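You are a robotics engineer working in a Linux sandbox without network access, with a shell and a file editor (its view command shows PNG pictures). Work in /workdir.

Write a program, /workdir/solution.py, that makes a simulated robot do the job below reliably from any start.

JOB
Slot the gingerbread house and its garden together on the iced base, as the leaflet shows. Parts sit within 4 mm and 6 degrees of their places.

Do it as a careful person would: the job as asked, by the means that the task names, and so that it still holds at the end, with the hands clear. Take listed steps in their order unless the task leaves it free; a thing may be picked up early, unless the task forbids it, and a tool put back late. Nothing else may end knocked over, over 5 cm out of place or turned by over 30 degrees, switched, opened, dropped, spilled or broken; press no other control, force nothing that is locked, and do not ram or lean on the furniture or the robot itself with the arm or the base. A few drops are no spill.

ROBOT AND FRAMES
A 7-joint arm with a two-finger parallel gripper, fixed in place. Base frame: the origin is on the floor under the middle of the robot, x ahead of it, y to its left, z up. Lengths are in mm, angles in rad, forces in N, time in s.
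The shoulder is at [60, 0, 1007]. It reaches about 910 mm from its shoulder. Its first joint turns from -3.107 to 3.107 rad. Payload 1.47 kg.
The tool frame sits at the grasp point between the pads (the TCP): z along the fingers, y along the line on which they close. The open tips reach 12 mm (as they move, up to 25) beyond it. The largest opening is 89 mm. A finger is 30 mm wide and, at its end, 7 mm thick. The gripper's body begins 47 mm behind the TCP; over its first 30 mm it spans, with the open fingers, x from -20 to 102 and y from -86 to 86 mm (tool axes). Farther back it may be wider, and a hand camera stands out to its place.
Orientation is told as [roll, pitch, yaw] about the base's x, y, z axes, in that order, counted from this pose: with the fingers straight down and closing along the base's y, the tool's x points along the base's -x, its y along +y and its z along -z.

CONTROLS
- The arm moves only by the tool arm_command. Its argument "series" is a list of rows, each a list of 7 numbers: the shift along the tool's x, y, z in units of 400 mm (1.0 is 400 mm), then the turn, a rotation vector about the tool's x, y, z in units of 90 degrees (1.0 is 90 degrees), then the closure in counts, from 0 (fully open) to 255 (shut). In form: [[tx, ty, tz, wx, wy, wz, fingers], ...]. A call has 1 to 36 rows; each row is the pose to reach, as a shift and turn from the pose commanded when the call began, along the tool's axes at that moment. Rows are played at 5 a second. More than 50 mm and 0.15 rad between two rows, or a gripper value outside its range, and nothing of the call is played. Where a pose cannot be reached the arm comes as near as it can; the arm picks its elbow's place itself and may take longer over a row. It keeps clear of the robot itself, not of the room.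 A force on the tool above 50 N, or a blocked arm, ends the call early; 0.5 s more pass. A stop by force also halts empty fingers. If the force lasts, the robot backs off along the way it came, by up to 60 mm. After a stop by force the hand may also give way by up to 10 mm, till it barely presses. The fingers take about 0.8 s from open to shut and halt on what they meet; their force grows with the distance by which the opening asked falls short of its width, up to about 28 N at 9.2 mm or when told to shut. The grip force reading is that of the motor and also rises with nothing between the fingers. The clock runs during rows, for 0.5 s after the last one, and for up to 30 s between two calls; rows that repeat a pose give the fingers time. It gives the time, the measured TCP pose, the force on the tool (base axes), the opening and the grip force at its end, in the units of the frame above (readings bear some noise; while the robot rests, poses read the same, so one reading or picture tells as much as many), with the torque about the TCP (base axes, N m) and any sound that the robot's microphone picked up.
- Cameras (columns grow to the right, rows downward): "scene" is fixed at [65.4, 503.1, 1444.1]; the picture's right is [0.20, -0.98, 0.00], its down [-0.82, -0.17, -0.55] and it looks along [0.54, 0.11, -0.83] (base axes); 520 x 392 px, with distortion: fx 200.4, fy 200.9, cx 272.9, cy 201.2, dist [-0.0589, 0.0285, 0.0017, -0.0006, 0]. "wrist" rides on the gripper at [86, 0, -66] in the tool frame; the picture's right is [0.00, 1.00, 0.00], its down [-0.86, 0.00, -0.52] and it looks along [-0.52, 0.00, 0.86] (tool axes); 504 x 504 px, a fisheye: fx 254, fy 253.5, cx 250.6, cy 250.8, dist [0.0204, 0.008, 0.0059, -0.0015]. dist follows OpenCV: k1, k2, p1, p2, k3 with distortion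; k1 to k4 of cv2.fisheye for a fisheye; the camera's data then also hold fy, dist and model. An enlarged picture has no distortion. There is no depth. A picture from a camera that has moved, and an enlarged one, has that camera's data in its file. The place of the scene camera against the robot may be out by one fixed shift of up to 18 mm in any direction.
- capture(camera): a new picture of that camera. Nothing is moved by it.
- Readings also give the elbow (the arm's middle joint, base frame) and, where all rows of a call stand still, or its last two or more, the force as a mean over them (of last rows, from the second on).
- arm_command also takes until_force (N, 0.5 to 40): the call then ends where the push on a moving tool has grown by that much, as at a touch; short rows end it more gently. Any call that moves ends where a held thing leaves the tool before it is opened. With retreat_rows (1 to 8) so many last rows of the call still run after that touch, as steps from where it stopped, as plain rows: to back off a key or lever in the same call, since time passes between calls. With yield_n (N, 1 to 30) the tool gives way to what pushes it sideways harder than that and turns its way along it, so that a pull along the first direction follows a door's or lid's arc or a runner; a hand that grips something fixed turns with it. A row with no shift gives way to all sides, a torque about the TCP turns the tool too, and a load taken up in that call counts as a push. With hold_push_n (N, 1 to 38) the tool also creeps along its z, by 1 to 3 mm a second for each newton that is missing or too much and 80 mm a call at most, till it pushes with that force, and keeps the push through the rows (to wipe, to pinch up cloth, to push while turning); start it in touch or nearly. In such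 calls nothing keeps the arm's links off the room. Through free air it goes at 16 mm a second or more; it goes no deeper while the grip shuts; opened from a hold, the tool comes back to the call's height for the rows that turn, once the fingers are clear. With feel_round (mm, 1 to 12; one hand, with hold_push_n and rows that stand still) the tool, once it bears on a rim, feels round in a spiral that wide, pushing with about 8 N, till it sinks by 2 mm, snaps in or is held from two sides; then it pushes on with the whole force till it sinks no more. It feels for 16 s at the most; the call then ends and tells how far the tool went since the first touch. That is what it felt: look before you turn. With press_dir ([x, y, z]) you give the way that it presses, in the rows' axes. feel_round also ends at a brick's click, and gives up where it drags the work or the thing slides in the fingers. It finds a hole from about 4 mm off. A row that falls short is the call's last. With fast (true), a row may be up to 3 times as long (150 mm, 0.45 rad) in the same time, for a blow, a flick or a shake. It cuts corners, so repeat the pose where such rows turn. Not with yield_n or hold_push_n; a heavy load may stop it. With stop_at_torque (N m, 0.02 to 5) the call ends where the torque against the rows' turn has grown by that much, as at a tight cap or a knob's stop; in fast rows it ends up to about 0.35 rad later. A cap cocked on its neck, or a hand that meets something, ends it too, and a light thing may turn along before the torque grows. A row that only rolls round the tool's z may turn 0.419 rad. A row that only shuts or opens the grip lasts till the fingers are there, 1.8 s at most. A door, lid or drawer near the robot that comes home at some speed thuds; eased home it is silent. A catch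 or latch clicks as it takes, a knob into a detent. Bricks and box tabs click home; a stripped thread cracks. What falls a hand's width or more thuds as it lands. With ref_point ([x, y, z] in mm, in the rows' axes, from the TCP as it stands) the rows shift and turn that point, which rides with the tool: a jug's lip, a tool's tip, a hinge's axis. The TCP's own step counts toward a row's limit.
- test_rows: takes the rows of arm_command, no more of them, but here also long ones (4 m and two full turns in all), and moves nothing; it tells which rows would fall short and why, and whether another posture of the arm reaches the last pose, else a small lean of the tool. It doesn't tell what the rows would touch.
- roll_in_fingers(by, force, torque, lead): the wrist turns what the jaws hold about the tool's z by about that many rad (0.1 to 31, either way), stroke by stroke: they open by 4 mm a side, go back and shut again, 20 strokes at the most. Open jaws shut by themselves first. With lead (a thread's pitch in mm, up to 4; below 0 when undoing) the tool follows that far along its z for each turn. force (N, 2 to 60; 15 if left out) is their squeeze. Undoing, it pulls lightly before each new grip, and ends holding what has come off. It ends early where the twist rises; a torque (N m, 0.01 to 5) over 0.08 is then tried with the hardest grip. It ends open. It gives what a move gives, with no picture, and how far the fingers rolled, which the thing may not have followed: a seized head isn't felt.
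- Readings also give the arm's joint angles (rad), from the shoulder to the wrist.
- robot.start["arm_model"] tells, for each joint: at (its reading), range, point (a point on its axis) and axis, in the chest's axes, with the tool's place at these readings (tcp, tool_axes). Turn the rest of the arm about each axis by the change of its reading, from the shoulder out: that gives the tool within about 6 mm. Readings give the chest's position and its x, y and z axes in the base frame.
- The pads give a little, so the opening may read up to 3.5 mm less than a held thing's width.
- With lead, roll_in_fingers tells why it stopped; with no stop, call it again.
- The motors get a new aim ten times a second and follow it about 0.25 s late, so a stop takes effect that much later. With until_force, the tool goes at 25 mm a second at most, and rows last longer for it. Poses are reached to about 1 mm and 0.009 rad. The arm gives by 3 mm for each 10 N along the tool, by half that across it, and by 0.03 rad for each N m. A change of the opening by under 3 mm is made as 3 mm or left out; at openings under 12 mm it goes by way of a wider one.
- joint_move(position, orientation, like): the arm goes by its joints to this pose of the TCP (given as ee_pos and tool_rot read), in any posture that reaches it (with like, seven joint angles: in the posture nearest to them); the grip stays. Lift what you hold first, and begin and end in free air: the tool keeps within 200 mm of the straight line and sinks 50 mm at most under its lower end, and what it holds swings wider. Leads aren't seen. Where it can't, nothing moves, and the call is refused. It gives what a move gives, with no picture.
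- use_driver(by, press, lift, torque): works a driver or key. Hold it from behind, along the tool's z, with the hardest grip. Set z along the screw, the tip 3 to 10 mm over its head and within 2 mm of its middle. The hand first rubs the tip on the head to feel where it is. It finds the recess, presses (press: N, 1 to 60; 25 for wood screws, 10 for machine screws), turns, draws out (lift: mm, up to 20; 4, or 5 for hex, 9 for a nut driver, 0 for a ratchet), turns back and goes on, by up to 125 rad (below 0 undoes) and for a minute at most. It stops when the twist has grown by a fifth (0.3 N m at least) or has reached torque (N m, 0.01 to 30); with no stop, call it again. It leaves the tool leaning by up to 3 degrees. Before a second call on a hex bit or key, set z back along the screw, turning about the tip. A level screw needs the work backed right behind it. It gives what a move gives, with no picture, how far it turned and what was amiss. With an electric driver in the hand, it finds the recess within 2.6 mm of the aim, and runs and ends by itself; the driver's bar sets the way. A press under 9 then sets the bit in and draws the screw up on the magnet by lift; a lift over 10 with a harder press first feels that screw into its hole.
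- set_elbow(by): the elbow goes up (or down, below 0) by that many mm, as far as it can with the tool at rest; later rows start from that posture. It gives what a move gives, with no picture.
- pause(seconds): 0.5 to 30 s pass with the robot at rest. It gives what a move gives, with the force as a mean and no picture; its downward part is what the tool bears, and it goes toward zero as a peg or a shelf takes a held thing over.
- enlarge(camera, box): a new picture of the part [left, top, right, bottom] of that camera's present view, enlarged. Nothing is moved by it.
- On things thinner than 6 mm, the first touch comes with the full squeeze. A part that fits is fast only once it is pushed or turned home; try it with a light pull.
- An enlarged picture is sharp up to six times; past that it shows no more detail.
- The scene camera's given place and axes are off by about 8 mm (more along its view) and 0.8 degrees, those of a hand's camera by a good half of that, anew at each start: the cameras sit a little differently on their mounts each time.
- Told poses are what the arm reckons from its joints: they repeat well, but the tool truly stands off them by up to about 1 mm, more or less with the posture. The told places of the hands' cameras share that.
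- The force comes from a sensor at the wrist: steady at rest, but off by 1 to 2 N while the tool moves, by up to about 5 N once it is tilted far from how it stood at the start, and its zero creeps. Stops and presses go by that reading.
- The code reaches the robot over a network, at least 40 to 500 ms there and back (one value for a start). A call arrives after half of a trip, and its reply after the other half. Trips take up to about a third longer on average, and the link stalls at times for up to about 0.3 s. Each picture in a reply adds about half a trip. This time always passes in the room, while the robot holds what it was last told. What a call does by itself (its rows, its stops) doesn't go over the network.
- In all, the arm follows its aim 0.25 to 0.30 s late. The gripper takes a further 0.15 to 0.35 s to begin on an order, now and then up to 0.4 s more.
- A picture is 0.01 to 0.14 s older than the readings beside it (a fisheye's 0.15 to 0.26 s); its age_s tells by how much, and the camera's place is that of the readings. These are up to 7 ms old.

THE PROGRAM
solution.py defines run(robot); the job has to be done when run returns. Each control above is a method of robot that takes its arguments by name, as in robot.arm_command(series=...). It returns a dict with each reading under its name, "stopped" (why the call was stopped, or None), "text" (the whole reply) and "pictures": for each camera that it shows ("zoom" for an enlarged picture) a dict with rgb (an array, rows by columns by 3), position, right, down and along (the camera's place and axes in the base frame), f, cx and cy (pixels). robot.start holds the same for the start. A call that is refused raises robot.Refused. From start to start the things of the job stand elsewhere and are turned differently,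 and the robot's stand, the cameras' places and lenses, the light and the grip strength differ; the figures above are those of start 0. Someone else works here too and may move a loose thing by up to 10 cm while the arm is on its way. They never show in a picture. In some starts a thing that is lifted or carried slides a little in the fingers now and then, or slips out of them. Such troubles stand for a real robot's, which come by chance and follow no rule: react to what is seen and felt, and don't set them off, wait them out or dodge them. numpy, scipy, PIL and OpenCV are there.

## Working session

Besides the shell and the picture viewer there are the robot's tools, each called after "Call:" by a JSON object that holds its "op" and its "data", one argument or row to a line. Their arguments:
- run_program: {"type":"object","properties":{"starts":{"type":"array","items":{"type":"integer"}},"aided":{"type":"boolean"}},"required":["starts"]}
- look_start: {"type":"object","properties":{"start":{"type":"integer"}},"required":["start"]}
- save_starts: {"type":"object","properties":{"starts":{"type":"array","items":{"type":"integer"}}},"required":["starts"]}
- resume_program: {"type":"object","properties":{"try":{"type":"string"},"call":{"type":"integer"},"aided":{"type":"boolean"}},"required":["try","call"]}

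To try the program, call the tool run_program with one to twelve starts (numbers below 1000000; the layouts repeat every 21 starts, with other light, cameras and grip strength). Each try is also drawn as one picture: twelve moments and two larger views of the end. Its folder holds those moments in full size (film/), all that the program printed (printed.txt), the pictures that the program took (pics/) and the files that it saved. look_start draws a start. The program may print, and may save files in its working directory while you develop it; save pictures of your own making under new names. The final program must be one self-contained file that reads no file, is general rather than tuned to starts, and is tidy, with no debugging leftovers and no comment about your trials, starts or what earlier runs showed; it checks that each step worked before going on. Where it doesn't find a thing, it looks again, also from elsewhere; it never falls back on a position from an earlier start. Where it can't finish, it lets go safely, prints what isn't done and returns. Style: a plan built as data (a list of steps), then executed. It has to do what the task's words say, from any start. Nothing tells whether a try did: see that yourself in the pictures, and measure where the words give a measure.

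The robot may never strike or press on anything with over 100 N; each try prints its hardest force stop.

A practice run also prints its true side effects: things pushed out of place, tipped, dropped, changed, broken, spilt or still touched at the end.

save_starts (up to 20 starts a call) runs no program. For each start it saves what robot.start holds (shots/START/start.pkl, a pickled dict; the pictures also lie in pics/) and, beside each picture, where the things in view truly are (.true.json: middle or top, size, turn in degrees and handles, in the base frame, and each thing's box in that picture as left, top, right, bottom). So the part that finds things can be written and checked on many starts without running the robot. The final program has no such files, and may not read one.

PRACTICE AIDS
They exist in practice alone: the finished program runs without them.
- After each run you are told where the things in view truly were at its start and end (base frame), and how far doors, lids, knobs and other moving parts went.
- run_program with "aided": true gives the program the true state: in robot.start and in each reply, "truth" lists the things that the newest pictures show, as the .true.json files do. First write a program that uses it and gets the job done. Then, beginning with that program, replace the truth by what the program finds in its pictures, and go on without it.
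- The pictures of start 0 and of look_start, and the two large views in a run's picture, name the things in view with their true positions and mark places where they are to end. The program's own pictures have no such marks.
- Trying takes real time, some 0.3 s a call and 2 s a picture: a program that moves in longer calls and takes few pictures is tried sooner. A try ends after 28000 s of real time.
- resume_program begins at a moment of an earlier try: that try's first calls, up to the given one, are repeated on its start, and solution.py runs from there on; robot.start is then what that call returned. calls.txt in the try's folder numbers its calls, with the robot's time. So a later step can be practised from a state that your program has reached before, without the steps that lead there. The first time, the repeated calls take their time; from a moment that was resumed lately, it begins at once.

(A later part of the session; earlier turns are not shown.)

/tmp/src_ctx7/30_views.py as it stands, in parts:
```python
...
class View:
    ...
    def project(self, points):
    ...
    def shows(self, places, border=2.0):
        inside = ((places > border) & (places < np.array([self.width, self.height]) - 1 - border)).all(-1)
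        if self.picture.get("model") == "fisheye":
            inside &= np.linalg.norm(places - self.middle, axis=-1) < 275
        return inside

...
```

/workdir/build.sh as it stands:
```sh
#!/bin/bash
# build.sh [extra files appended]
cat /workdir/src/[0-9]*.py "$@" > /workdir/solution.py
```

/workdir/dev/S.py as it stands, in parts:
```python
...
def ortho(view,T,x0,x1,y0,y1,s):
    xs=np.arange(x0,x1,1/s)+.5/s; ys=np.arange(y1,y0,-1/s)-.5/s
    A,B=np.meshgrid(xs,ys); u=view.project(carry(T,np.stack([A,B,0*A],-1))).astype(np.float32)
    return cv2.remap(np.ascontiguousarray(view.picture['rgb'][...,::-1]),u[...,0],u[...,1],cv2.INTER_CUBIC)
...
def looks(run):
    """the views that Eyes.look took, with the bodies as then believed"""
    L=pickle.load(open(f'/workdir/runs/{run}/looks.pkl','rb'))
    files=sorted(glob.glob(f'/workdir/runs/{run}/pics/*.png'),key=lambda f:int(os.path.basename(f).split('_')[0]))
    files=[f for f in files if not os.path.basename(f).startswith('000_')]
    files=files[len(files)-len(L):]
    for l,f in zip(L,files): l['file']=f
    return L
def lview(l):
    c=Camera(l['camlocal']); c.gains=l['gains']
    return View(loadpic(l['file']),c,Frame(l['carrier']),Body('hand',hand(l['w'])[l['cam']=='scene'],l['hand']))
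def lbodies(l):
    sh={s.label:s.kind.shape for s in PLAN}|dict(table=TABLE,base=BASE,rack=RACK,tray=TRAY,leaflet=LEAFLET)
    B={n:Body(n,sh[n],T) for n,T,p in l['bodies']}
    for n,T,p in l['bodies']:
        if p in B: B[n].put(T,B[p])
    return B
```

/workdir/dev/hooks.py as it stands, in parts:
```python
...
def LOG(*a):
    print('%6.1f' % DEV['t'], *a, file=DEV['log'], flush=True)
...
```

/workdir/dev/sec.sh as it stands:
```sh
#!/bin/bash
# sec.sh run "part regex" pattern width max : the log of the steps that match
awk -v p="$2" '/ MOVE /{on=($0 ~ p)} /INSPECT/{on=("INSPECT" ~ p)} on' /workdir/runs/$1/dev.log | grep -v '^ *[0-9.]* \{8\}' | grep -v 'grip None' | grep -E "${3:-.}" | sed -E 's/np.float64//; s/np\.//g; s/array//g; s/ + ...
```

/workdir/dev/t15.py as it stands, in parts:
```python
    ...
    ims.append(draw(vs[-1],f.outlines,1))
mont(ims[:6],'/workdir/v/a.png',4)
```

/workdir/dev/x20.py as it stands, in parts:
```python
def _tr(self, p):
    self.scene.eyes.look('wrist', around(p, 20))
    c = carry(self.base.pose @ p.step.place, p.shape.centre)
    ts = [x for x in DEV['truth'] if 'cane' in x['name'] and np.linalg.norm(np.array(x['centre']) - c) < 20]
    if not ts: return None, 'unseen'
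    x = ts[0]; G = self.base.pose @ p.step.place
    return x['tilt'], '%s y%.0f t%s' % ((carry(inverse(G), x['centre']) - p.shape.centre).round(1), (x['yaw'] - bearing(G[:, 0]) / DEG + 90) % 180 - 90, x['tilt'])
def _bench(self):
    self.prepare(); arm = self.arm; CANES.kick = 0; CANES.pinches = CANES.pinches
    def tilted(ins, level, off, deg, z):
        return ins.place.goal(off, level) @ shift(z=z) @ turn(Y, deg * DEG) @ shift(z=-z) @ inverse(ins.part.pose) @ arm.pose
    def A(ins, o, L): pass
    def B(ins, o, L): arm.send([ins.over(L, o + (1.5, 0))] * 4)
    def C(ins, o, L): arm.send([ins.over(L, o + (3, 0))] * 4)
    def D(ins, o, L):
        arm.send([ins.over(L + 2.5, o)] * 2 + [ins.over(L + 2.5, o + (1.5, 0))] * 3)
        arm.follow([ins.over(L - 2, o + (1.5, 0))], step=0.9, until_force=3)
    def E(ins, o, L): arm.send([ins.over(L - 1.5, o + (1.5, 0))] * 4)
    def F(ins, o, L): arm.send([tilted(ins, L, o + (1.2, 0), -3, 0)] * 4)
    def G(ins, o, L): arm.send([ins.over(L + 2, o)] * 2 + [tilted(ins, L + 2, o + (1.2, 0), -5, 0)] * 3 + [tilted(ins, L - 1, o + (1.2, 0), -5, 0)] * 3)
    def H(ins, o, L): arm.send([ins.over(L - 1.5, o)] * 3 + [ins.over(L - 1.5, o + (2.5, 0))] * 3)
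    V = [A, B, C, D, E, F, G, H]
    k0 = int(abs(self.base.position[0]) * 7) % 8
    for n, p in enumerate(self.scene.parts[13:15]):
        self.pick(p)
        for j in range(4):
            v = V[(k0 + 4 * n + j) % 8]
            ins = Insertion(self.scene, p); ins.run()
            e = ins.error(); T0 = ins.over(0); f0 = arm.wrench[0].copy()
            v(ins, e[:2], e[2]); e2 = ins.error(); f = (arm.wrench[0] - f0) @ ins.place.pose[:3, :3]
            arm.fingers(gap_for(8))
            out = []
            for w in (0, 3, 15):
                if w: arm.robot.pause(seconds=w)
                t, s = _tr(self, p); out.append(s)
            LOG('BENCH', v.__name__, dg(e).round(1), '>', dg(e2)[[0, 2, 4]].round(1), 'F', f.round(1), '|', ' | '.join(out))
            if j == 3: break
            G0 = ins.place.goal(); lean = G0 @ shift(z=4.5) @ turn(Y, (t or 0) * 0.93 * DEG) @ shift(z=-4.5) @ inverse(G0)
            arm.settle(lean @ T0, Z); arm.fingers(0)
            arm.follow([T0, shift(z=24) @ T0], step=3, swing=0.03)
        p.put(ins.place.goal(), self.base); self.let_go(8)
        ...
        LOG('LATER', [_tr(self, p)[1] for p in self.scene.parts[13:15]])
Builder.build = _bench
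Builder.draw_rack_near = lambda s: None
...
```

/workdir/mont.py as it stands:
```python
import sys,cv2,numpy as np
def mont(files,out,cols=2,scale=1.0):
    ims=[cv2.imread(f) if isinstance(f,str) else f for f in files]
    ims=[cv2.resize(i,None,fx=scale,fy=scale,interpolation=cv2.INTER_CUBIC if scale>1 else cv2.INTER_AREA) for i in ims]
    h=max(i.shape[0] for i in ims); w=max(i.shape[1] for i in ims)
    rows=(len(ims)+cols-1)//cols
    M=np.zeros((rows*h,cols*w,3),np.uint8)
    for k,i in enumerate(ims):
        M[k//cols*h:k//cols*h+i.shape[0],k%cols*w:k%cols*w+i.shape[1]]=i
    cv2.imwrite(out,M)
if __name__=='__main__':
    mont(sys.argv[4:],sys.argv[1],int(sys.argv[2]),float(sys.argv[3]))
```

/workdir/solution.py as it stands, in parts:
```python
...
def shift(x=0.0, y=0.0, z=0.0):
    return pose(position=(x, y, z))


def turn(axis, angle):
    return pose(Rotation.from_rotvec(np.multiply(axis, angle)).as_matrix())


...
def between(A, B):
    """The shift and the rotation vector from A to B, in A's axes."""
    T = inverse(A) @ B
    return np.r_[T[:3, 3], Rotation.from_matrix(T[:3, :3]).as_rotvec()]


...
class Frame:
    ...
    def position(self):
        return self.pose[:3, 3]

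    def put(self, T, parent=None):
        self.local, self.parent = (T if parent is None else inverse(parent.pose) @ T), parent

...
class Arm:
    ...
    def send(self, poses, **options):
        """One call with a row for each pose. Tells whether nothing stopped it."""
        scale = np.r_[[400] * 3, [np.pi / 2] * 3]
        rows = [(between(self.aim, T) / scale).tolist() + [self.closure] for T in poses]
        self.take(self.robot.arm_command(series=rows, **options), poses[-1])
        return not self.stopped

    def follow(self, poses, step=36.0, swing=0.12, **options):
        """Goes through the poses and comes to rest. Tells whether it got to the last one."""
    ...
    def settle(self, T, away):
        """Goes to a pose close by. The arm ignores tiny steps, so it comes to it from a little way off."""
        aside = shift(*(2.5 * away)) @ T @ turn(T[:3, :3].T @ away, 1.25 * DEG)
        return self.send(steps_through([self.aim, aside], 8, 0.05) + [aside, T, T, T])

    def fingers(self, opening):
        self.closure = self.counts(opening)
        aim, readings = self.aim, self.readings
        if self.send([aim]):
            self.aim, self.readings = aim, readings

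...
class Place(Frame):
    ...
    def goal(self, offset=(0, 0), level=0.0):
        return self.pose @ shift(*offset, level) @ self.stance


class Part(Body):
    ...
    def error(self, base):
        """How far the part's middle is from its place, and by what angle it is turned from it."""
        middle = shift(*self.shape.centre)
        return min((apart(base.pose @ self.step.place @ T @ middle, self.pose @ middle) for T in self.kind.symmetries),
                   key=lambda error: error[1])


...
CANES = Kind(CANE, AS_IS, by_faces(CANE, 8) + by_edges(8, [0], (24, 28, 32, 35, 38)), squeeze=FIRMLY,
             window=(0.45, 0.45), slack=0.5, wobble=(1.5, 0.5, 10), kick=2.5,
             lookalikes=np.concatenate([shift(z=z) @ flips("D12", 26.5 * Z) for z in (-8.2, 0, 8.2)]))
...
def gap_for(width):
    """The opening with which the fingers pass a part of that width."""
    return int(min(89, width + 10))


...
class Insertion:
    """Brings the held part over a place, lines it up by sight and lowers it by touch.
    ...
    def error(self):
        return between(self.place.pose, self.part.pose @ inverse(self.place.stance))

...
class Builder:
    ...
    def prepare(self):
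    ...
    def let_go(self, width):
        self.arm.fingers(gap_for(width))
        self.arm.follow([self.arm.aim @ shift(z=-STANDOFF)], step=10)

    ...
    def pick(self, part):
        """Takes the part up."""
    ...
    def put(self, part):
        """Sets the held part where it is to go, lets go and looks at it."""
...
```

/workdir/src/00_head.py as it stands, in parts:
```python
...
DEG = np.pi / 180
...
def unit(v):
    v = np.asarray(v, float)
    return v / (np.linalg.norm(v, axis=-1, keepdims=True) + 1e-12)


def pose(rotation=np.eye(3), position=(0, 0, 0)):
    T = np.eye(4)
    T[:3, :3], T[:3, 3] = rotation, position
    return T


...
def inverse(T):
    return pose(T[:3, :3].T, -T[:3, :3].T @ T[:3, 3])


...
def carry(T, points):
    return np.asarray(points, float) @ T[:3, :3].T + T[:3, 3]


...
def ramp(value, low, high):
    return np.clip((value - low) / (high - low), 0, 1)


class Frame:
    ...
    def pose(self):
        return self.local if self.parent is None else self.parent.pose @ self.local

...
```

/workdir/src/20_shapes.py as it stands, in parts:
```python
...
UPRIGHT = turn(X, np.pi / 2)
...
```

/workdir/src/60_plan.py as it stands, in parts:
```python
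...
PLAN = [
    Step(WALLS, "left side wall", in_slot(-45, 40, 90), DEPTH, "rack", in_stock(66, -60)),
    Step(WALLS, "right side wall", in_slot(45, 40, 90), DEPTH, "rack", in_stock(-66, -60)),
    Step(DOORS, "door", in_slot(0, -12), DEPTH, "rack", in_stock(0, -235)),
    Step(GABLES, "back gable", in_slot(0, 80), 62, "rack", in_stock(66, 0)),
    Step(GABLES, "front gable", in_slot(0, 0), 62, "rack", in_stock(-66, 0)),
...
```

```bash
cd /workdir && cat > dev/t31.py <<'E'
exec(open('/workdir/dev/S.py').read())
for run in ('032_start1','032_start7','032_start6','032_start3'):
    L=looks(run)
    for l in L:
        if l['cam']!='wrist': continue
        B=lbodies(l)
        for n in ('left candy cane','right candy cane'):
            c=B.get(n)
            if c is None or c.parent is not B['base']: continue
            st=[s for s in PLAN if s.label==n][0]
            G=B['base'].pose@st.place
            e=carry(inverse(G),l['carrier']@l['camlocal'][:,3])[:3] if 0 else carry(inverse(G),(l['carrier']@l['camlocal'])[:3,3])
            if abs(unit(e-(0,0,30))[1])<0.55: continue
            v=lview(l); u=v.project(carry(G,[[0,0,9],[0,0,66]]))
            if not v.shows(u,10).all() or v.focus[0]/np.linalg.norm(e)<1.4: continue
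            s=10; im=ortho(v,G@UPRIGHT,-12,16,12,50,s)[...,::-1]*v.camera.gains
            red=(im[...,0]-im[...,1])/(im[...,0]+10); red=ramp(red,0.25,0.5)*(np.abs(im[...,1]-im[...,2])<0.25*im[...,0])
            zs=50-(np.arange(im.shape[0])+.5)/s; xs=-12+(np.arange(im.shape[1])+.5)/s
            w=red.sum(1)/s; ok=(w>6.3)&(w<8.6)
            from scipy.ndimage import label
            if ok.sum()<20: continue
            cx=(red*xs).sum(1)/(red.sum(1)+1e-9)
            k=np.polyfit(zs[ok],cx[ok],1); res=cx[ok]-np.polyval(k,zs[ok])
            if np.ptp(zs[ok])>22 and res.std()<0.25: print(run,'%.0f'%l['t'],n[:5],e.round(),ok.sum(),'lean %.2f'%(np.arctan(k[0])/DEG),'x@9 %.2f'%np.polyval(k,9),'sd %.2f'%res.std())
E
python3 dev/t31.py
```

```text
032_start1 1257 left  [ 35. 114. 135.] 114 lean 6.33 x@9 0.72 sd 0.04
032_start7 968 right [  45. -171.  143.] 92 lean 6.49 x@9 -0.56 sd 0.15
032_start7 1027 right [  45. -170.  144.] 100 lean 6.99 x@9 -0.79 sd 0.22
032_start7 1320 left  [ 61. 133. 168.] 43 lean 5.21 x@9 0.16 sd 0.10
032_start6 1412 left  [ 36. 164. 168.] 110 lean 6.55 x@9 1.34 sd 0.07
032_start6 1458 left  [ 28. 101. 141.] 87 lean 6.27 x@9 0.59 sd 0.03
```

```bash
cd /workdir && python3 - <<'E'
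s=open('dev/x20.py').read()
a=s.index('def _bench'); b=s.index('Builder.build = _bench')
s=s[:a]+'''def _bench(self):
    self.prepare(); arm = self.arm; CANES.kick = 0
    rng = np.random.default_rng(int(abs(self.base.position[0]) * 7))
    p = self.scene.parts[13]
    self.pick(p); ins = Insertion(self.scene, p); ins.run()
    T0 = arm.pose; G0 = ins.place.goal(ins.error()[:2])
    def about(deg, x, z): return G0 @ shift(x, 0, z) @ turn(Y, deg * DEG) @ shift(-x, 0, -z) @ inverse(G0)
    TL = about(6.3, 0, 4.5) @ T0; way = -G0[:3, 0]
    arm.fingers(gap_for(8)); p.put(ins.place.goal(), self.base)
    for j in range(30):
        arm.settle(TL, Z); rest = arm.wrench[0].copy(); arm.fingers(0); arm.send([arm.aim] * 2); P0 = arm.pose
        alpha, push, down = rng.uniform(5.6, 8.2), rng.choice([0, 0.5, 1, 2, 3]), rng.choice([-0.5, 0, 0.8])
        TU = shift(*(push * G0[:3, 0] - down * Z)) @ about(-alpha, 4.5, 9) @ P0
        arm.follow([TU], step=2.5, swing=0.025); arm.send([arm.aim] * 2)
        M = inverse(G0) @ arm.pose @ inverse(P0) @ G0
        d = between(shift(4.5, 0, 9), M @ shift(4.5, 0, 9)); f = (arm.wrench[0] - rest) @ G0[:3, :3]
        arm.fingers(gap_for(8)); arm.send([arm.aim] * 3)
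        t, s = _tr(self, p)
        if t is not None and t < 5:
            arm.follow([shift(z=3) @ arm.aim, arm.aim]); arm.robot.pause(seconds=10); s += ' || ' + _tr(self, p)[1]
        LOG('BENCH', 'a %.1f p %.1f d %.1f' % (alpha, push, down), 'rot %.2f x %.1f y %.1f z %.1f' % (-d[4] / DEG, *d[:3]), 'F', f.round(1), s)
        if t is None: break
        if _tr(self, p)[0] < 5 if t < 5 else False:
            arm.fingers(0); arm.follow([TL], step=2.5, swing=0.025); arm.fingers(gap_for(8))
    self.let_go(8)
'''+s[b:]
open('dev/x21.py','w').write(s)
E
./build.sh dev/hooks.py dev/x21.py; python3 -c "import ast;ast.parse(open('solution.py').read())"
```

```text
(no output)
```

Call:
{"op": "run_program", "data": {
  "starts": [0,1,5,7],
  "aided": true
}}

```text
start 0: the program ran to its end; ended at 491 s after 292 calls; force stops 0; side effects: none; picture: runs/034_start0/film.png
truly, at the start (base frame, mm): iced house base middle [436.0, 403.0, 750.0], turned -50.0 degrees; gingerbread side wall middle [181.0, 676.0, 780.0], turned -47.0 degrees; gingerbread gable middle [225.0, 717.0, 803.0], turned -47.0 degrees; dark tree half middle [114.0, 660.0, 782.0], turned -47.0 degrees; light tree half middle [205.0, 562.0, 787.0], turned -47.0 degrees; gingerbread fence middle [93.0, 595.0, 767.0], turned -47.0 degrees; gingerbread roof panel middle [646.0, 259.0, 772.0], turned -46.0 degrees; candy cane middle [550.0, 196.0, 782.0], turned -46.0 degrees; gingerbread side wall middle [271.0, 580.0, 780.0], turned -47.0 degrees; gingerbread gable middle [314.0, 621.0, 803.0], turned -47.0 degrees; dark tree half middle [159.0, 612.0, 782.0], turned -47.0 degrees; light tree half middle [250.0, 514.0, 787.0], turned -47.0 degrees; gingerbread fence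 middle [183.0, 498.0, 767.0], turned -47.0 degrees; gingerbread roof panel middle [736.0, 167.0, 772.0], turned -46.0 degrees; candy cane middle [592.0, 153.0, 782.0], turned -46.0 degrees; chocolate door middle [97.0, 509.0, 773.0], turned -47.0 degrees
truly, at the end (base frame, mm): iced house base middle [433.0, 406.0, 750.0], turned -51.0 degrees; gingerbread side wall middle [181.0, 676.0, 780.0], turned -47.0 degrees; gingerbread gable middle [225.0, 717.0, 803.0], turned -47.0 degrees; dark tree half middle [114.0, 660.0, 782.0], turned -47.0 degrees; light tree half middle [205.0, 562.0, 787.0], turned -47.0 degrees; gingerbread fence middle [93.0, 595.0, 767.0], turned -47.0 degrees; gingerbread roof panel middle [646.0, 259.0, 772.0], turned -46.0 degrees; candy cane middle [360.0, 405.0, 784.0], turned 130.0 degrees; gingerbread side wall middle [271.0, 580.0, 780.0], turned -47.0 degrees; gingerbread gable middle [314.0, 621.0, 803.0], turned -47.0 degrees; dark tree half middle [159.0, 612.0, 782.0], turned -47.0 degrees; light tree half middle [250.0, 514.0, 787.0], turned -47.0 degrees; gingerbread fence middle [183.0, 498.0, 767.0], turned -47.0 degrees; gingerbread roof panel middle [736.0, 167.0, 772.0], turned -46.0 degrees; candy cane middle [592.0, 153.0, 782.0], turned -46.0 degrees; chocolate door middle [97.0, 509.0, 773.0], turned -47.0 degrees
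Not in place: left side wall, right side wall, door, back gable, front gable, snowman, left roof panel, right roof panel, chimney, left dark tree half, right dark tree half, left light tree half, right light tree half, right candy cane, left fence, right fence.

start 1: the program ran to its end; ended at 455 s after 294 calls; force stops 0; side effects: none; picture: runs/034_start1/film.png
truly, at the start (base frame, mm): iced house base middle [456.0, 467.0, 750.0], turned -39.0 degrees; gingerbread side wall middle [180.0, 752.0, 780.0], turned -38.0 degrees; gingerbread gable middle [216.0, 800.0, 803.0], turned -38.0 degrees; dark tree half middle [116.0, 725.0, 782.0], turned -38.0 degrees; light tree half middle [222.0, 644.0, 787.0], turned -38.0 degrees; gingerbread fence middle [106.0, 657.0, 767.0], turned -38.0 degrees; gingerbread roof panel middle [639.0, 290.0, 772.0], turned -43.0 degrees; candy cane middle [546.0, 221.0, 782.0], turned -43.0 degrees; gingerbread side wall middle [284.0, 672.0, 780.0], turned -38.0 degrees; gingerbread gable middle [321.0, 719.0, 803.0], turned -38.0 degrees; dark tree half middle [168.0, 685.0, 782.0], turned -38.0 degrees; light tree half middle [274.0, 603.0, 787.0], turned -38.0 degrees; gingerbread fence middle [211.0, 577.0, 767.0], turned -38.0 degrees; gingerbread roof panel middle [733.0, 203.0, 772.0], turned -43.0 degrees; candy cane middle [590.0, 181.0, 782.0], turned -43.0 degrees; chocolate door middle [125.0, 573.0, 773.0], turned -38.0 degrees
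truly, at the end (base frame, mm): iced house base middle [454.0, 469.0, 750.0], turned -40.0 degrees; gingerbread side wall middle [180.0, 752.0, 780.0], turned -38.0 degrees; gingerbread gable middle [216.0, 800.0, 803.0], turned -38.0 degrees; dark tree half middle [116.0, 725.0, 782.0], turned -38.0 degrees; light tree half middle [222.0, 644.0, 787.0], turned -38.0 degrees; gingerbread fence middle [106.0, 657.0, 767.0], turned -38.0 degrees; gingerbread roof panel middle [639.0, 290.0, 772.0], turned -43.0 degrees; candy cane middle [381.0, 453.0, 784.0], turned 141.0 degrees; gingerbread side wall middle [284.0, 672.0, 780.0], turned -38.0 degrees; gingerbread gable middle [321.0, 719.0, 803.0], turned -38.0 degrees; dark tree half middle [168.0, 685.0, 782.0], turned -38.0 degrees; light tree half middle [274.0, 603.0, 787.0], turned -38.0 degrees; gingerbread fence middle [211.0, 577.0, 767.0], turned -38.0 degrees; gingerbread roof panel middle [733.0, 203.0, 772.0], turned -43.0 degrees; candy cane middle [590.0, 181.0, 782.0], turned -43.0 degrees; chocolate door middle [125.0, 573.0, 773.0], turned -38.0 degrees
Not in place: left side wall, right side wall, door, back gable, front gable, snowman, left roof panel, right roof panel, chimney, left dark tree half, right dark tree half, left light tree half, right light tree half, right candy cane, left fence, right fence.

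start 5: the program ran to its end; ended at 448 s after 300 calls; force stops 0; side effects: none; picture: runs/034_start5/film.png
truly, at the start (base frame, mm): iced house base middle [510.0, 115.0, 750.0], turned -90.0 degrees; gingerbread side wall middle [594.0, 493.0, 780.0], turned -100.0 degrees; gingerbread gable middle [653.0, 482.0, 803.0], turned -100.0 degrees; dark tree half middle [542.0, 538.0, 782.0], turned -101.0 degrees; light tree half middle [517.0, 406.0, 787.0], turned -100.0 degrees; gingerbread fence middle [476.0, 515.0, 767.0], turned -100.0 degrees; gingerbread roof panel middle [520.0, -117.0, 772.0], turned -89.0 degrees; candy cane middle [406.0, -98.0, 782.0], turned -89.0 degrees; gingerbread side wall middle [570.0, 364.0, 780.0], turned -100.0 degrees; gingerbread gable middle [629.0, 353.0, 803.0], turned -100.0 degrees; dark tree half middle [530.0, 473.0, 782.0], turned -100.0 degrees; light tree half middle [505.0, 341.0, 787.0], turned -100.0 degrees; gingerbread fence middle [452.0, 385.0, 767.0], turned -100.0 degrees; gingerbread roof panel middle [523.0, -245.0, 772.0], turned -89.0 degrees; candy cane middle [408.0, -158.0, 782.0], turned -89.0 degrees; chocolate door middle [410.0, 460.0, 773.0], turned -100.0 degrees
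truly, at the end (base frame, mm): iced house base middle [510.0, 118.0, 750.0], turned -91.0 degrees; gingerbread side wall middle [594.0, 493.0, 780.0], turned -100.0 degrees; gingerbread gable middle [653.0, 482.0, 803.0], turned -100.0 degrees; dark tree half middle [542.0, 538.0, 782.0], turned -101.0 degrees; light tree half middle [517.0, 406.0, 787.0], turned -100.0 degrees; gingerbread fence middle [476.0, 515.0, 767.0], turned -100.0 degrees; gingerbread roof panel middle [520.0, -117.0, 772.0], turned -89.0 degrees; candy cane middle [453.0, 165.0, 784.0], turned 90.0 degrees; gingerbread side wall middle [570.0, 364.0, 780.0], turned -100.0 degrees; gingerbread gable middle [629.0, 353.0, 803.0], turned -100.0 degrees; dark tree half middle [530.0, 473.0, 782.0], turned -100.0 degrees; light tree half middle [505.0, 341.0, 787.0], turned -100.0 degrees; gingerbread fence middle [452.0, 385.0, 767.0], turned -100.0 degrees; gingerbread roof panel middle [523.0, -245.0, 772.0], turned -89.0 degrees; candy cane middle [408.0, -158.0, 782.0], turned -89.0 degrees; chocolate door middle [410.0, 460.0, 773.0], turned -100.0 degrees
Not in place: left side wall, right side wall, door, back gable, front gable, snowman, left roof panel, right roof panel, chimney, left dark tree half, right dark tree half, left light tree half, right light tree half, right candy cane, left fence, right fence.

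start 7: the program ran to its end; ended at 428 s after 294 calls; force stops 0; side effects: none; picture: runs/034_start7/film.png
truly, at the start (base frame, mm): iced house base middle [448.0, 396.0, 750.0], turned -40.0 degrees; gingerbread side wall middle [159.0, 724.0, 780.0], turned -21.0 degrees; gingerbread gable middle [180.0, 780.0, 803.0], turned -21.0 degrees; dark tree half middle [106.0, 680.0, 782.0], turned -21.0 degrees; light tree half middle [232.0, 633.0, 787.0], turned -21.0 degrees; gingerbread fence middle [117.0, 612.0, 767.0], turned -21.0 degrees; gingerbread roof panel middle [694.0, 230.0, 772.0], turned -48.0 degrees; candy cane middle [595.0, 170.0, 782.0], turned -48.0 degrees; gingerbread side wall middle [283.0, 677.0, 780.0], turned -21.0 degrees; gingerbread gable middle [304.0, 734.0, 803.0], turned -21.0 degrees; dark tree half middle [168.0, 656.0, 782.0], turned -21.0 degrees; light tree half middle [293.0, 609.0, 787.0], turned -21.0 degrees; gingerbread fence middle [240.0, 565.0, 767.0], turned -21.0 degrees; gingerbread roof panel middle [780.0, 134.0, 772.0], turned -48.0 degrees; candy cane middle [635.0, 126.0, 782.0], turned -48.0 degrees; chocolate door middle [159.0, 537.0, 773.0], turned -21.0 degrees
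truly, at the end (base frame, mm): iced house base middle [444.0, 399.0, 750.0], turned -41.0 degrees; gingerbread side wall middle [159.0, 724.0, 780.0], turned -21.0 degrees; gingerbread gable middle [180.0, 780.0, 803.0], turned -21.0 degrees; dark tree half middle [106.0, 680.0, 782.0], turned -21.0 degrees; light tree half middle [232.0, 633.0, 787.0], turned -21.0 degrees; gingerbread fence middle [117.0, 612.0, 767.0], turned -21.0 degrees; gingerbread roof panel middle [694.0, 230.0, 772.0], turned -48.0 degrees; candy cane middle [371.0, 384.0, 784.0], turned 140.0 degrees; gingerbread side wall middle [283.0, 677.0, 780.0], turned -21.0 degrees; gingerbread gable middle [304.0, 734.0, 803.0], turned -21.0 degrees; dark tree half middle [168.0, 656.0, 782.0], turned -21.0 degrees; light tree half middle [293.0, 609.0, 787.0], turned -21.0 degrees; gingerbread fence middle [240.0, 565.0, 767.0], turned -21.0 degrees; gingerbread roof panel middle [780.0, 134.0, 772.0], turned -48.0 degrees; candy cane middle [635.0, 126.0, 782.0], turned -48.0 degrees; chocolate door middle [159.0, 537.0, 773.0], turned -21.0 degrees
Not in place: left side wall, right side wall, door, back gable, front gable, snowman, left roof panel, right roof panel, chimney, left dark tree half, right dark tree half, left light tree half, right light tree half, right candy cane, left fence, right fence.
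```

```bash
cd /workdir; grep -h BENCH runs/034_*/dev.log | grep -o ' t[0-9]*$' | sort | uniq -c; grep -h BENCH runs/034_*/dev.log | sed -E 's/ +/ /g; s/\[ /[/g' | cut -d' ' -f4- | grep -v 't6$' | cut -c1-170;  echo; grep -h BENCH runs/034_start5/dev.log | sed -E 's/ +/ /g; s/\[ /[/g' | cut -d' ' -f4- | head -14
```

```text
      1  t0
    119  t6
a 6.1 p 2.0 d -0.5 rot 5.84 x 0.1 y 0.1 z 0.1 F [-4. -0.6 0.9] [0.8 0.1 0.9] y0 t0 || [0.8 0.1 0.9] y0 t0

a 7.0 p 0.0 d 0.0 rot 6.99 x -0.4 y -0.2 z 0.1 F [0.1 -0.2 0.5] [2.8 0.1 -0.1] y0 t6
a 6.1 p 2.0 d -0.5 rot 5.84 x 0.1 y 0.1 z 0.1 F [-4. -0.6 0.9] [0.8 0.1 0.9] y0 t0 || [0.8 0.1 0.9] y0 t0
a 6.9 p 3.0 d 0.8 rot 6.30 x 0.6 y -0.3 z -0.3 F [-5.6 0.8 3.6] [2.8 1.1 -0.1] y0 t6
a 6.8 p 3.0 d 0.8 rot 6.42 x 0.9 y -0.3 z 0.0 F [-3.6 -0.4 2.4] [3.8 0.1 -0.1] y0 t6
a 6.8 p 3.0 d -0.5 rot 6.36 x 0.5 y 0.3 z 0.2 F [-4.9 -0.5 0.9] [3.8 0.1 -0.1] y0 t6
a 7.3 p 2.0 d 0.8 rot 6.76 x -0.2 y 0.0 z 0.0 F [-3.8 0.3 1.1] [4.8 1.1 -0.1] y-1 t6
a 6.3 p 2.0 d 0.8 rot 6.02 x 0.6 y -0.2 z -0.2 F [-5.7 0.9 3.9] [4.8 1.1 -0.1] y0 t6
a 6.6 p 0.0 d 0.8 rot 6.59 x -0.4 y -0.1 z -0.1 F [0.1 0.2 0.2] [4.8 0.1 -0.1] y1 t6
a 6.0 p 2.0 d 0.0 rot 5.79 x 0.1 y 0.1 z -0.3 F [-3.3 -0.2 1.2] [4.8 1.1 -0.1] y-1 t6
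a 6.8 p 2.0 d 0.0 rot 6.59 x 0.3 y -0.5 z -0.1 F [-4. 0.1 0.8] [4.8 1.1 -0.1] y0 t6
a 7.6 p 1.0 d 0.8 rot 7.45 x 0.4 y -0.3 z -0.3 F [-2.7 0.8 3.2] [4.8 0.1 -0.1] y0 t6
a 5.7 p 0.5 d 0.8 rot 5.50 x 0.4 y 0.4 z -0.5 F [-2.7 0.6 3.2] [5.8 1.1 -0.1] y0 t6
a 7.0 p 3.0 d 0.0 rot 6.65 x 0.0 y 0.1 z -0.2 F [-6.6 -0.7 0.8] [5.8 1.1 -0.1] y0 t6
a 7.1 p 0.0 d 0.0 rot 6.76 x -0.6 y -0.5 z -0.3 F [-0.1 0.6 2.5] [5.8 1.1 -0.1] y0 t6
```

```bash
cd /workdir && for s in 0 1 2 3 4 5 6 7; do echo "== $s: $(grep -c 'left the tool' runs/032_start$s/dev.log)"; awk '/ MOVE /{p=$3" "$4" "$5} /closed/{c=$1; f=$5} /left the tool/{print "   ", p, "closed", c, "F", f, "drop", $1}' runs/032_start$s/dev.log; done; dev/sec.sh 032_start2 "right side wall" "MOVE|TROUBLE|STOP|grip|closed|examined|RECOG|DONE|SOUND|held|measured" 170 60
```

```text
== 0: 3
    snowman   closed 471.9 F 17.0 drop 478.7
    left roof panel closed 588.1 F 2.5 drop 590.0
    right roof panel closed 739.7 F 2.7 drop 744.6
== 1: 0
== 2: 1
    right side wall closed 270.1 F 9.8 drop 274.4
== 3: 1
    left roof panel closed 581.4 F 27.7 drop 582.1
== 4: 2
    right candy cane closed 1213.7 F 27.8 drop 1217.1
    right fence  closed 1794.9 F 26.3 drop 1801.3
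== 5: 0
== 6: 1
    front gable  closed 441.2 F 20.5 drop 445.5
== 7: 0
 253.1 MOVE right side wall
 253.1 grip (([14., 0., 65.]), ([ 0.9, 0. , -0.3]), 'lean 20 20 cost 2.6', 'w', (6.0), 'to', ([45., 40., -9.])) 1.8s
 262.3 measured True TRUE [-1.2 -0.1 0.3] yaw -0.5 tilt 0
 265.1 measured True TRUE [-0.7 -0.3 0.3] yaw -0.5 tilt 0
 270.1 closed 5.5 F 9.8 joints [ 1.16 0.96 0.35 1.19 -0.05 0.77 2.36]
 274.4 STOP  5: the held thing left the tool; the commanded pose is [-0.6, 0.6, 0.3] w 1.5
 274.4 TROUBLE the arm didn't get through
 287.3 RECOGNISE (True_, True_) [154. 740. 768.] [131.5 725.6 763.4] [-0.01 -1. -0.04] TRUE [ 1.4 0.4 -0.3] yaw -0.4 tilt 90
 306.5 examined True [ 98.5 351.6 11. -75.7 -58.2 58.2] TRUE [ 0.8 -0.2 0.1] yaw -0.5 tilt 90
 306.5 TROUBLE no grip suits the right side wall
 321.1 RECOGNISE (True_, True_) [132. 726. 768.] [131.8 726. 762.6] [0. 1. 0.] TRUE [-1.2 0.4 0.2] yaw -0.5 tilt 90
 343.5 examined True [ -98.5 -351.4 11. 75.7 58.2 58.2] TRUE [-1.1 0.2 0.1] yaw -0.6 tilt 90
 343.5 TROUBLE no grip suits the right side wall
 358.5 RECOGNISE (True_, True_) [132. 726. 768.] [131.7 726.1 762.1] [ 0. 1. -0.] TRUE [-1.1 0.9 0.1] yaw -0.6 tilt 90
 380.4 examined True [ -98.8 -351.4 11. 75.7 58.2 58.2] TRUE [-1. 0.2 0.4] yaw -0.5 tilt 90
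 380.4 TROUBLE no grip suits the right side wall
 395.3 RECOGNISE (True_, True_) [132. 726. 768.] [131.8 726. 762.6] [ 0. -1. 0.01] TRUE [ 1.2 -0.4 0.1] yaw -0.6 tilt 90
 416.8 examined True [ 98.7 351.4 11. -75.7 -58.2 58.2] TRUE [ 1. -0.2 0.3] yaw -0.6 tilt 90
 416.8 TROUBLE no grip suits the right side wall
 431.8 RECOGNISE (True_, True_) [132. 726. 768.] [131.3 725.3 763.3] [ 0. 1. -0.01] TRUE [-1.5 -0.3 -0.7] yaw -0.4 tilt 90
 451.6 examined True [ -99.2 -350.7 11. 75.8 58. 58.1] TRUE [-1.4 0.2 1. ] yaw -0.4 tilt 90
 451.6 TROUBLE no grip suits the right side wall
 464.8 RECOGNISE (True_, True_) [133. 726. 768.] [131.8 726. 761.9] [-0. 1. -0.] TRUE [-1.3 1.1 0.1] yaw -0.5 tilt 90
 486.7 examined True [ -98.7 -351.3 11. 75.7 58.2 58.2] TRUE [-1.1 0.2 0.3] yaw -0.6 tilt 90
 486.7 TROUBLE no grip suits the right side wall
 486.7 TROUBLE the right side wall can't be put in its place
```

```bash
cd /workdir && dev/sec.sh 032_start2 "right side wall" "fit" 120 12; dev/sec.sh 032_start3 "left roof" "MOVE|TROUBLE|STOP|grip|closed|examined|RECOG|DONE|SOUND|held|measured|PROBE" 170 40
```

```text
 262.3 fit039 0.8s rack 206/0.67 right_side_wall 300/0.97 back_gable 96/0.90 front_gable 175/0.94 left_dark_tree_half 53
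 265.1 fit040 0.5s rack 120/0.63 right_side_wall 260/0.96 back_gable 41/0.63 front_gable 166/0.93 left_dark_tree_half 57
 287.3 fit041 0.2s right_side_wall 684/0.88
 287.3 fit042 0.3s right_side_wall 689/0.89
 287.3 fit043 0.3s right_side_wall 665/0.85
 287.3 fit044 0.3s right_side_wall 714/0.92
 287.3 fit045 0.3s right_side_wall 400/0.52
 287.3 fit046 0.3s right_side_wall 421/0.55
 287.3 fit047 0.2s right_side_wall 64/0.13
 287.3 fit048 0.3s right_side_wall 682/0.87
 287.3 fit049 0.2s right_side_wall 416/0.54
 287.3 fit050 0.3s right_side_wall 417/0.54
 561.8 MOVE left roof panel
 561.8 grip (([ 0., -5., 33.]), ([0., 1., 0.]), 'lean 0 40 cost 8.1', 'w', (18.0), 'to', ([-36., 40., 70.])) 2.6s
 572.6 measured True TRUE [-0.4 -0.3 0.4] yaw -0.0 tilt 0
 575.2 measured True TRUE [-0.4 -0. 0.4] yaw 0.0 tilt 0
 581.4 closed 15.8 F 27.7 joints [ 0.26 0.83 0.18 1.33 -0.16 0.99 -0.35]
 582.1 STOP  1: the held thing left the tool; the commanded pose is [0.7, -0.1, -0.8] w 16.9
 582.1 TROUBLE the left roof panel didn't come up
 594.9 held [ 1.25 0.2 21.57 0.08 6.26 -0.4 ] IH [ 2.1 2.3 -6.1 -6.3 0.3 -0.2] w 16.9 TRUE [-3.6 2.6 4.2] yaw -0.4 tilt 40
 601.3 held [ 0.02 -0.56 15.85 -0.01 0.51 0.19] IH [ 2.4 2.5 -6.1 -6.7 0.5 -0.1] w 16.9 TRUE [-4. 2.2 4.6] yaw -0.2 tilt 34
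 618.3 STOP  10: force [0.3, 0.1, 0.6] w 17.3
 618.3 PROBE [0. 0.] at [-0.26 -0.36 1.76 0.02 -0.06 0.15] F [-0.24 0.01 1.5 ] end -0.0
 634.0 examined False [ 0. 0. -0. -0. -0. 0.] 
 634.0 TROUBLE the left roof panel isn't where it was put
 647.0 examined False [ 0. 0. -0. -0. -0. -0.] 
 664.5 RECOGNISE (True_, False_) [433. 423. 768.] [410.5 441.7 797.9] [-0.58 -0.4 -0.71] TRUE [ 0.8 6. -11.1] yaw -43.2 tilt 56
 694.2 RECOGNISE (True_, True_) [410. 442. 798.] [417. 440.4 792.9] [-0.82 0. -0.57] TRUE [ 0.5 0. -18.5] yaw 0.7 tilt 56
 716.3 examined True [-51.4 3. 1.4 7.8 161.9 -2.1] TRUE [ -0.7 -3.7 -19.6] yaw 6.7 tilt 56
 716.3 TROUBLE no grip suits the left roof panel
 729.1 RECOGNISE (True_, True_) [421. 442. 768.] [416.5 441.3 790.7] [ 0.83 0. -0.56] TRUE [ 2. 0.2 -18.9] yaw 0.4 tilt 56
 750.6 examined True [ 54. 1.7 1.4 -2.1 -162.9 -4. ] TRUE [ 2.7 -1. -19. ] yaw -1.0 tilt 56
 750.6 TROUBLE no grip suits the left roof panel
 767.1 RECOGNISE (True_, True_) [416. 441. 768.] [416.7 441.4 790.8] [ 0.83 0. -0.56] TRUE [ 1.9 0.3 -18.9] yaw 0.3 tilt 56
 787.7 examined True [ 53.1 0.6 2.4 -3.2 -164.3 -3.9] TRUE [ 1.4 0.1 -18.3] yaw 0.3 tilt 56
 787.7 TROUBLE no grip suits the left roof panel
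 805.5 RECOGNISE (True_, True_) [416. 441. 768.] [416.3 442. 790.5] [-0.82 -0. -0.57] TRUE [ -2.5 -0.3 -18.5] yaw 0.4 tilt 56
 825.4 examined True [-53.1 -0.2 2.5 3.3 164.3 -3.8] TRUE [ -1.4 -0.5 -18.2] yaw 0.4 tilt 56
 825.4 TROUBLE no grip suits the left roof panel
 843.1 RECOGNISE (True_, True_) [417. 442. 768.] [416.4 441.9 790.3] [-0.83 -0. -0.56] TRUE [ -2.7 -0.4 -18.7] yaw 0.4 tilt 56
 868.8 examined True [-52.6 0.4 2.2 4.5 163.6 -3.3] TRUE [ -1.1 -1. -18.6] yaw 2.0 tilt 56
 868.8 TROUBLE no grip suits the left roof panel
 868.8 TROUBLE the left roof panel can't be put in its place
```

```bash
cd /workdir && for s in 0 1 2 3 4 5 6 7; do awk '/ MOVE /{p=$3"_"$4} /closed/{printf "%s %s/%s; ", substr(p,1,1) substr(p,index(p,"_")+1,3), $3, $5} END{print ""}' runs/032_start$s/dev.log | cut -c1-420; done; grep -n "" runs/032_start3/calls.txt | awk -F'[ :]+' '$0 ~ /58[0-2]\.[0-9]|57[5-9]\.[0-9]/' | cut -c1-260 | head
```

```text
lsid 5.3/26.1; rsid 5.6/10.5; d 5.9/27.6; bgab 5.6/10.6; fgab 5.6/10.8; s 30.0/17.0; s 21.3/15.4; lroo 17.6/2.5; lroo 17.6/2.6; rroo 17.6/2.7; rroo 17.6/3.0; c 30.5/4.6; ldar 5.6/10.7; rdar 5.6/10.6; llig 5.6/10.9; rlig 5.6/10.4; lcan 8.1/28.1; lcan 8.4/28.1; lcan 8.1/27.7; lcan 9.5/27.9; lcan 8.1/27.6; lcan 8.1/27.7; rcan 8.1/27.7; rcan 8.1/27.8; rcan 8.1/27.8; rcan 8.1/27.9; lfen 5.6/26.9; rfen 5.6/10.4; 
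 5.3/26.1; lsid 4.8/26.2; lsid 4.8/26.4; rsid 4.8/26.5; d 6.0/27.5; bgab 5.3/26.0; fgab 5.3/25.5; s 23.1/25.3; lroo 17.7/2.0; rroo 17.7/2.9; c 30.4/5.4; ldar 4.8/27.0; rdar 4.8/25.9; llig 4.8/26.3; rlig 5.3/27.2; lcan 8.0/27.6; lcan 8.0/28.1; rcan 8.0/28.3; lfen 4.8/25.3; rfen 4.4/26.1; 
 5.5/12.1; lsid 5.5/11.0; rsid 5.5/9.8; d 5.9/27.4; ldar 4.8/26.8; rdar 5.5/10.9; llig 5.5/10.4; rlig 5.5/10.6; lcan 7.9/27.2; rcan 7.9/28.2; lfen 5.5/11.3; rfen 5.5/10.4; lcan 7.9/28.2; lcan 7.9/27.6; rcan 7.9/27.9; rcan 7.9/27.4; 
 5.8/26.3; lsid 5.0/26.4; rsid 4.7/26.2; d 6.1/27.2; bgab 4.7/26.0; fgab 5.0/26.1; s 22.0/21.8; lroo 15.8/27.7; ldar 5.0/27.5; rdar 4.7/26.7; llig 5.0/26.3; rlig 5.0/27.1; lcan 7.9/27.6; lcan 7.9/27.4; lcan 7.9/28.1; rcan 7.9/27.3; rcan 7.9/27.9; rcan 7.9/28.1; lfen 5.0/26.5; rfen 5.8/26.9; 
 5.3/26.2; lsid 5.6/27.1; rsid 5.6/26.7; d 5.9/27.0; bgab 5.3/26.7; fgab 5.3/26.9; s 23.2/26.1; lroo 17.6/2.5; rroo 17.6/2.6; c 30.5/3.3; ldar 5.3/27.1; rdar 5.3/26.7; llig 5.3/26.7; rlig 5.6/27.1; lcan 8.1/27.5; lcan 8.1/28.4; rcan 8.1/28.0; rcan 8.1/28.0; rcan 8.1/27.7; rcan 8.1/27.8; rcan 8.1/27.8; rcan 8.1/28.2; lfen 4.8/26.4; rfen 5.3/26.3; rfen 4.8/26.7; 
lsid 5.6/20.9; rsid 5.2/20.7; d 6.0/21.3; bgab 5.6/20.8; fgab 5.6/21.0; s 23.7/19.4; lroo 17.6/2.9; rroo 17.6/1.7; c 30.8/3.4; ldar 5.6/10.9; rdar 5.6/21.1; llig 5.6/21.3; rlig 5.2/20.7; lcan 8.0/21.3; lcan 8.0/21.9; lcan 8.0/22.4; lcan 9.2/21.7; rcan 8.0/21.9; rcan 8.0/21.7; rcan 8.0/22.1; lfen 5.6/21.2; rfen 5.6/21.2; 
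lsid 5.5/20.6; rsid 5.5/21.3; d 5.9/20.6; bgab 5.5/20.1; fgab 5.5/20.5; fgab 5.5/20.6; s 21.1/16.8; s 21.8/17.3; lroo 17.6/3.1; rroo 17.6/2.1; c 30.4/3.8; ldar 5.5/21.0; rdar 5.5/21.4; llig 5.5/21.2; rlig 5.5/21.4; lcan 8.2/22.5; rcan 8.2/21.9; rcan 8.2/21.8; rcan 8.2/21.6; lfen 5.5/21.0; rfen 5.1/20.9; 
 5.1/26.5; lsid 4.8/26.6; lsid 4.5/26.1; rsid 4.8/26.6; d 6.0/27.5; bgab 5.7/26.9; fgab 5.7/26.4; s 21.9/21.8; lroo 17.7/3.2; rroo 17.7/3.0; c 30.3/4.8; ldar 5.1/27.3; rdar 5.1/27.1; llig 5.1/26.9; rlig 5.1/26.9; lcan 8.1/27.6; rcan 8.1/27.8; rcan 8.1/28.1; rcan 8.1/27.9; lfen 4.8/27.1; rfen 4.8/26.4; 
300:300 575.2 s arm_command
301:301 575.4 s enlarge
302:302 579.2 s arm_command
303:303 581.4 s arm_command
304:304 582.1 s arm_command
775:775 1576.2 s arm_command
776:776 1577.6 s arm_command
777:777 1578.9 s arm_command
778:778 1580.3 s arm_command
779:779 1581.6 s arm_command
```

```bash
cd /workdir && cat > dev/pics.py <<'E'
"""pics.py run t0 t1 [max] : a sheet of the pictures taken between two times"""
exec(open('/workdir/dev/S.py').read())
L=[l for l in looks(sys.argv[1]) if float(sys.argv[2])<=l['t']<=float(sys.argv[3])][:int(sys.argv[4]) if len(sys.argv)>4 else 8]
ims=[]
for l in L:
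    im=cv2.resize(cv2.imread(l['file']),(400,400)); cv2.putText(im,'%.0f %s'%(l['t'],l['cam']),(4,16),0,0.55,(0,255,255),2); ims.append(im)
while len(ims)%4: ims.append(ims[0]*0)
cv2.imwrite('/workdir/v/a.png',np.vstack([np.hstack(ims[k:k+4]) for k in range(0,len(ims),4)]))
E
python3 dev/pics.py 032_start3 575 720 16
```

```text
(no output)
```

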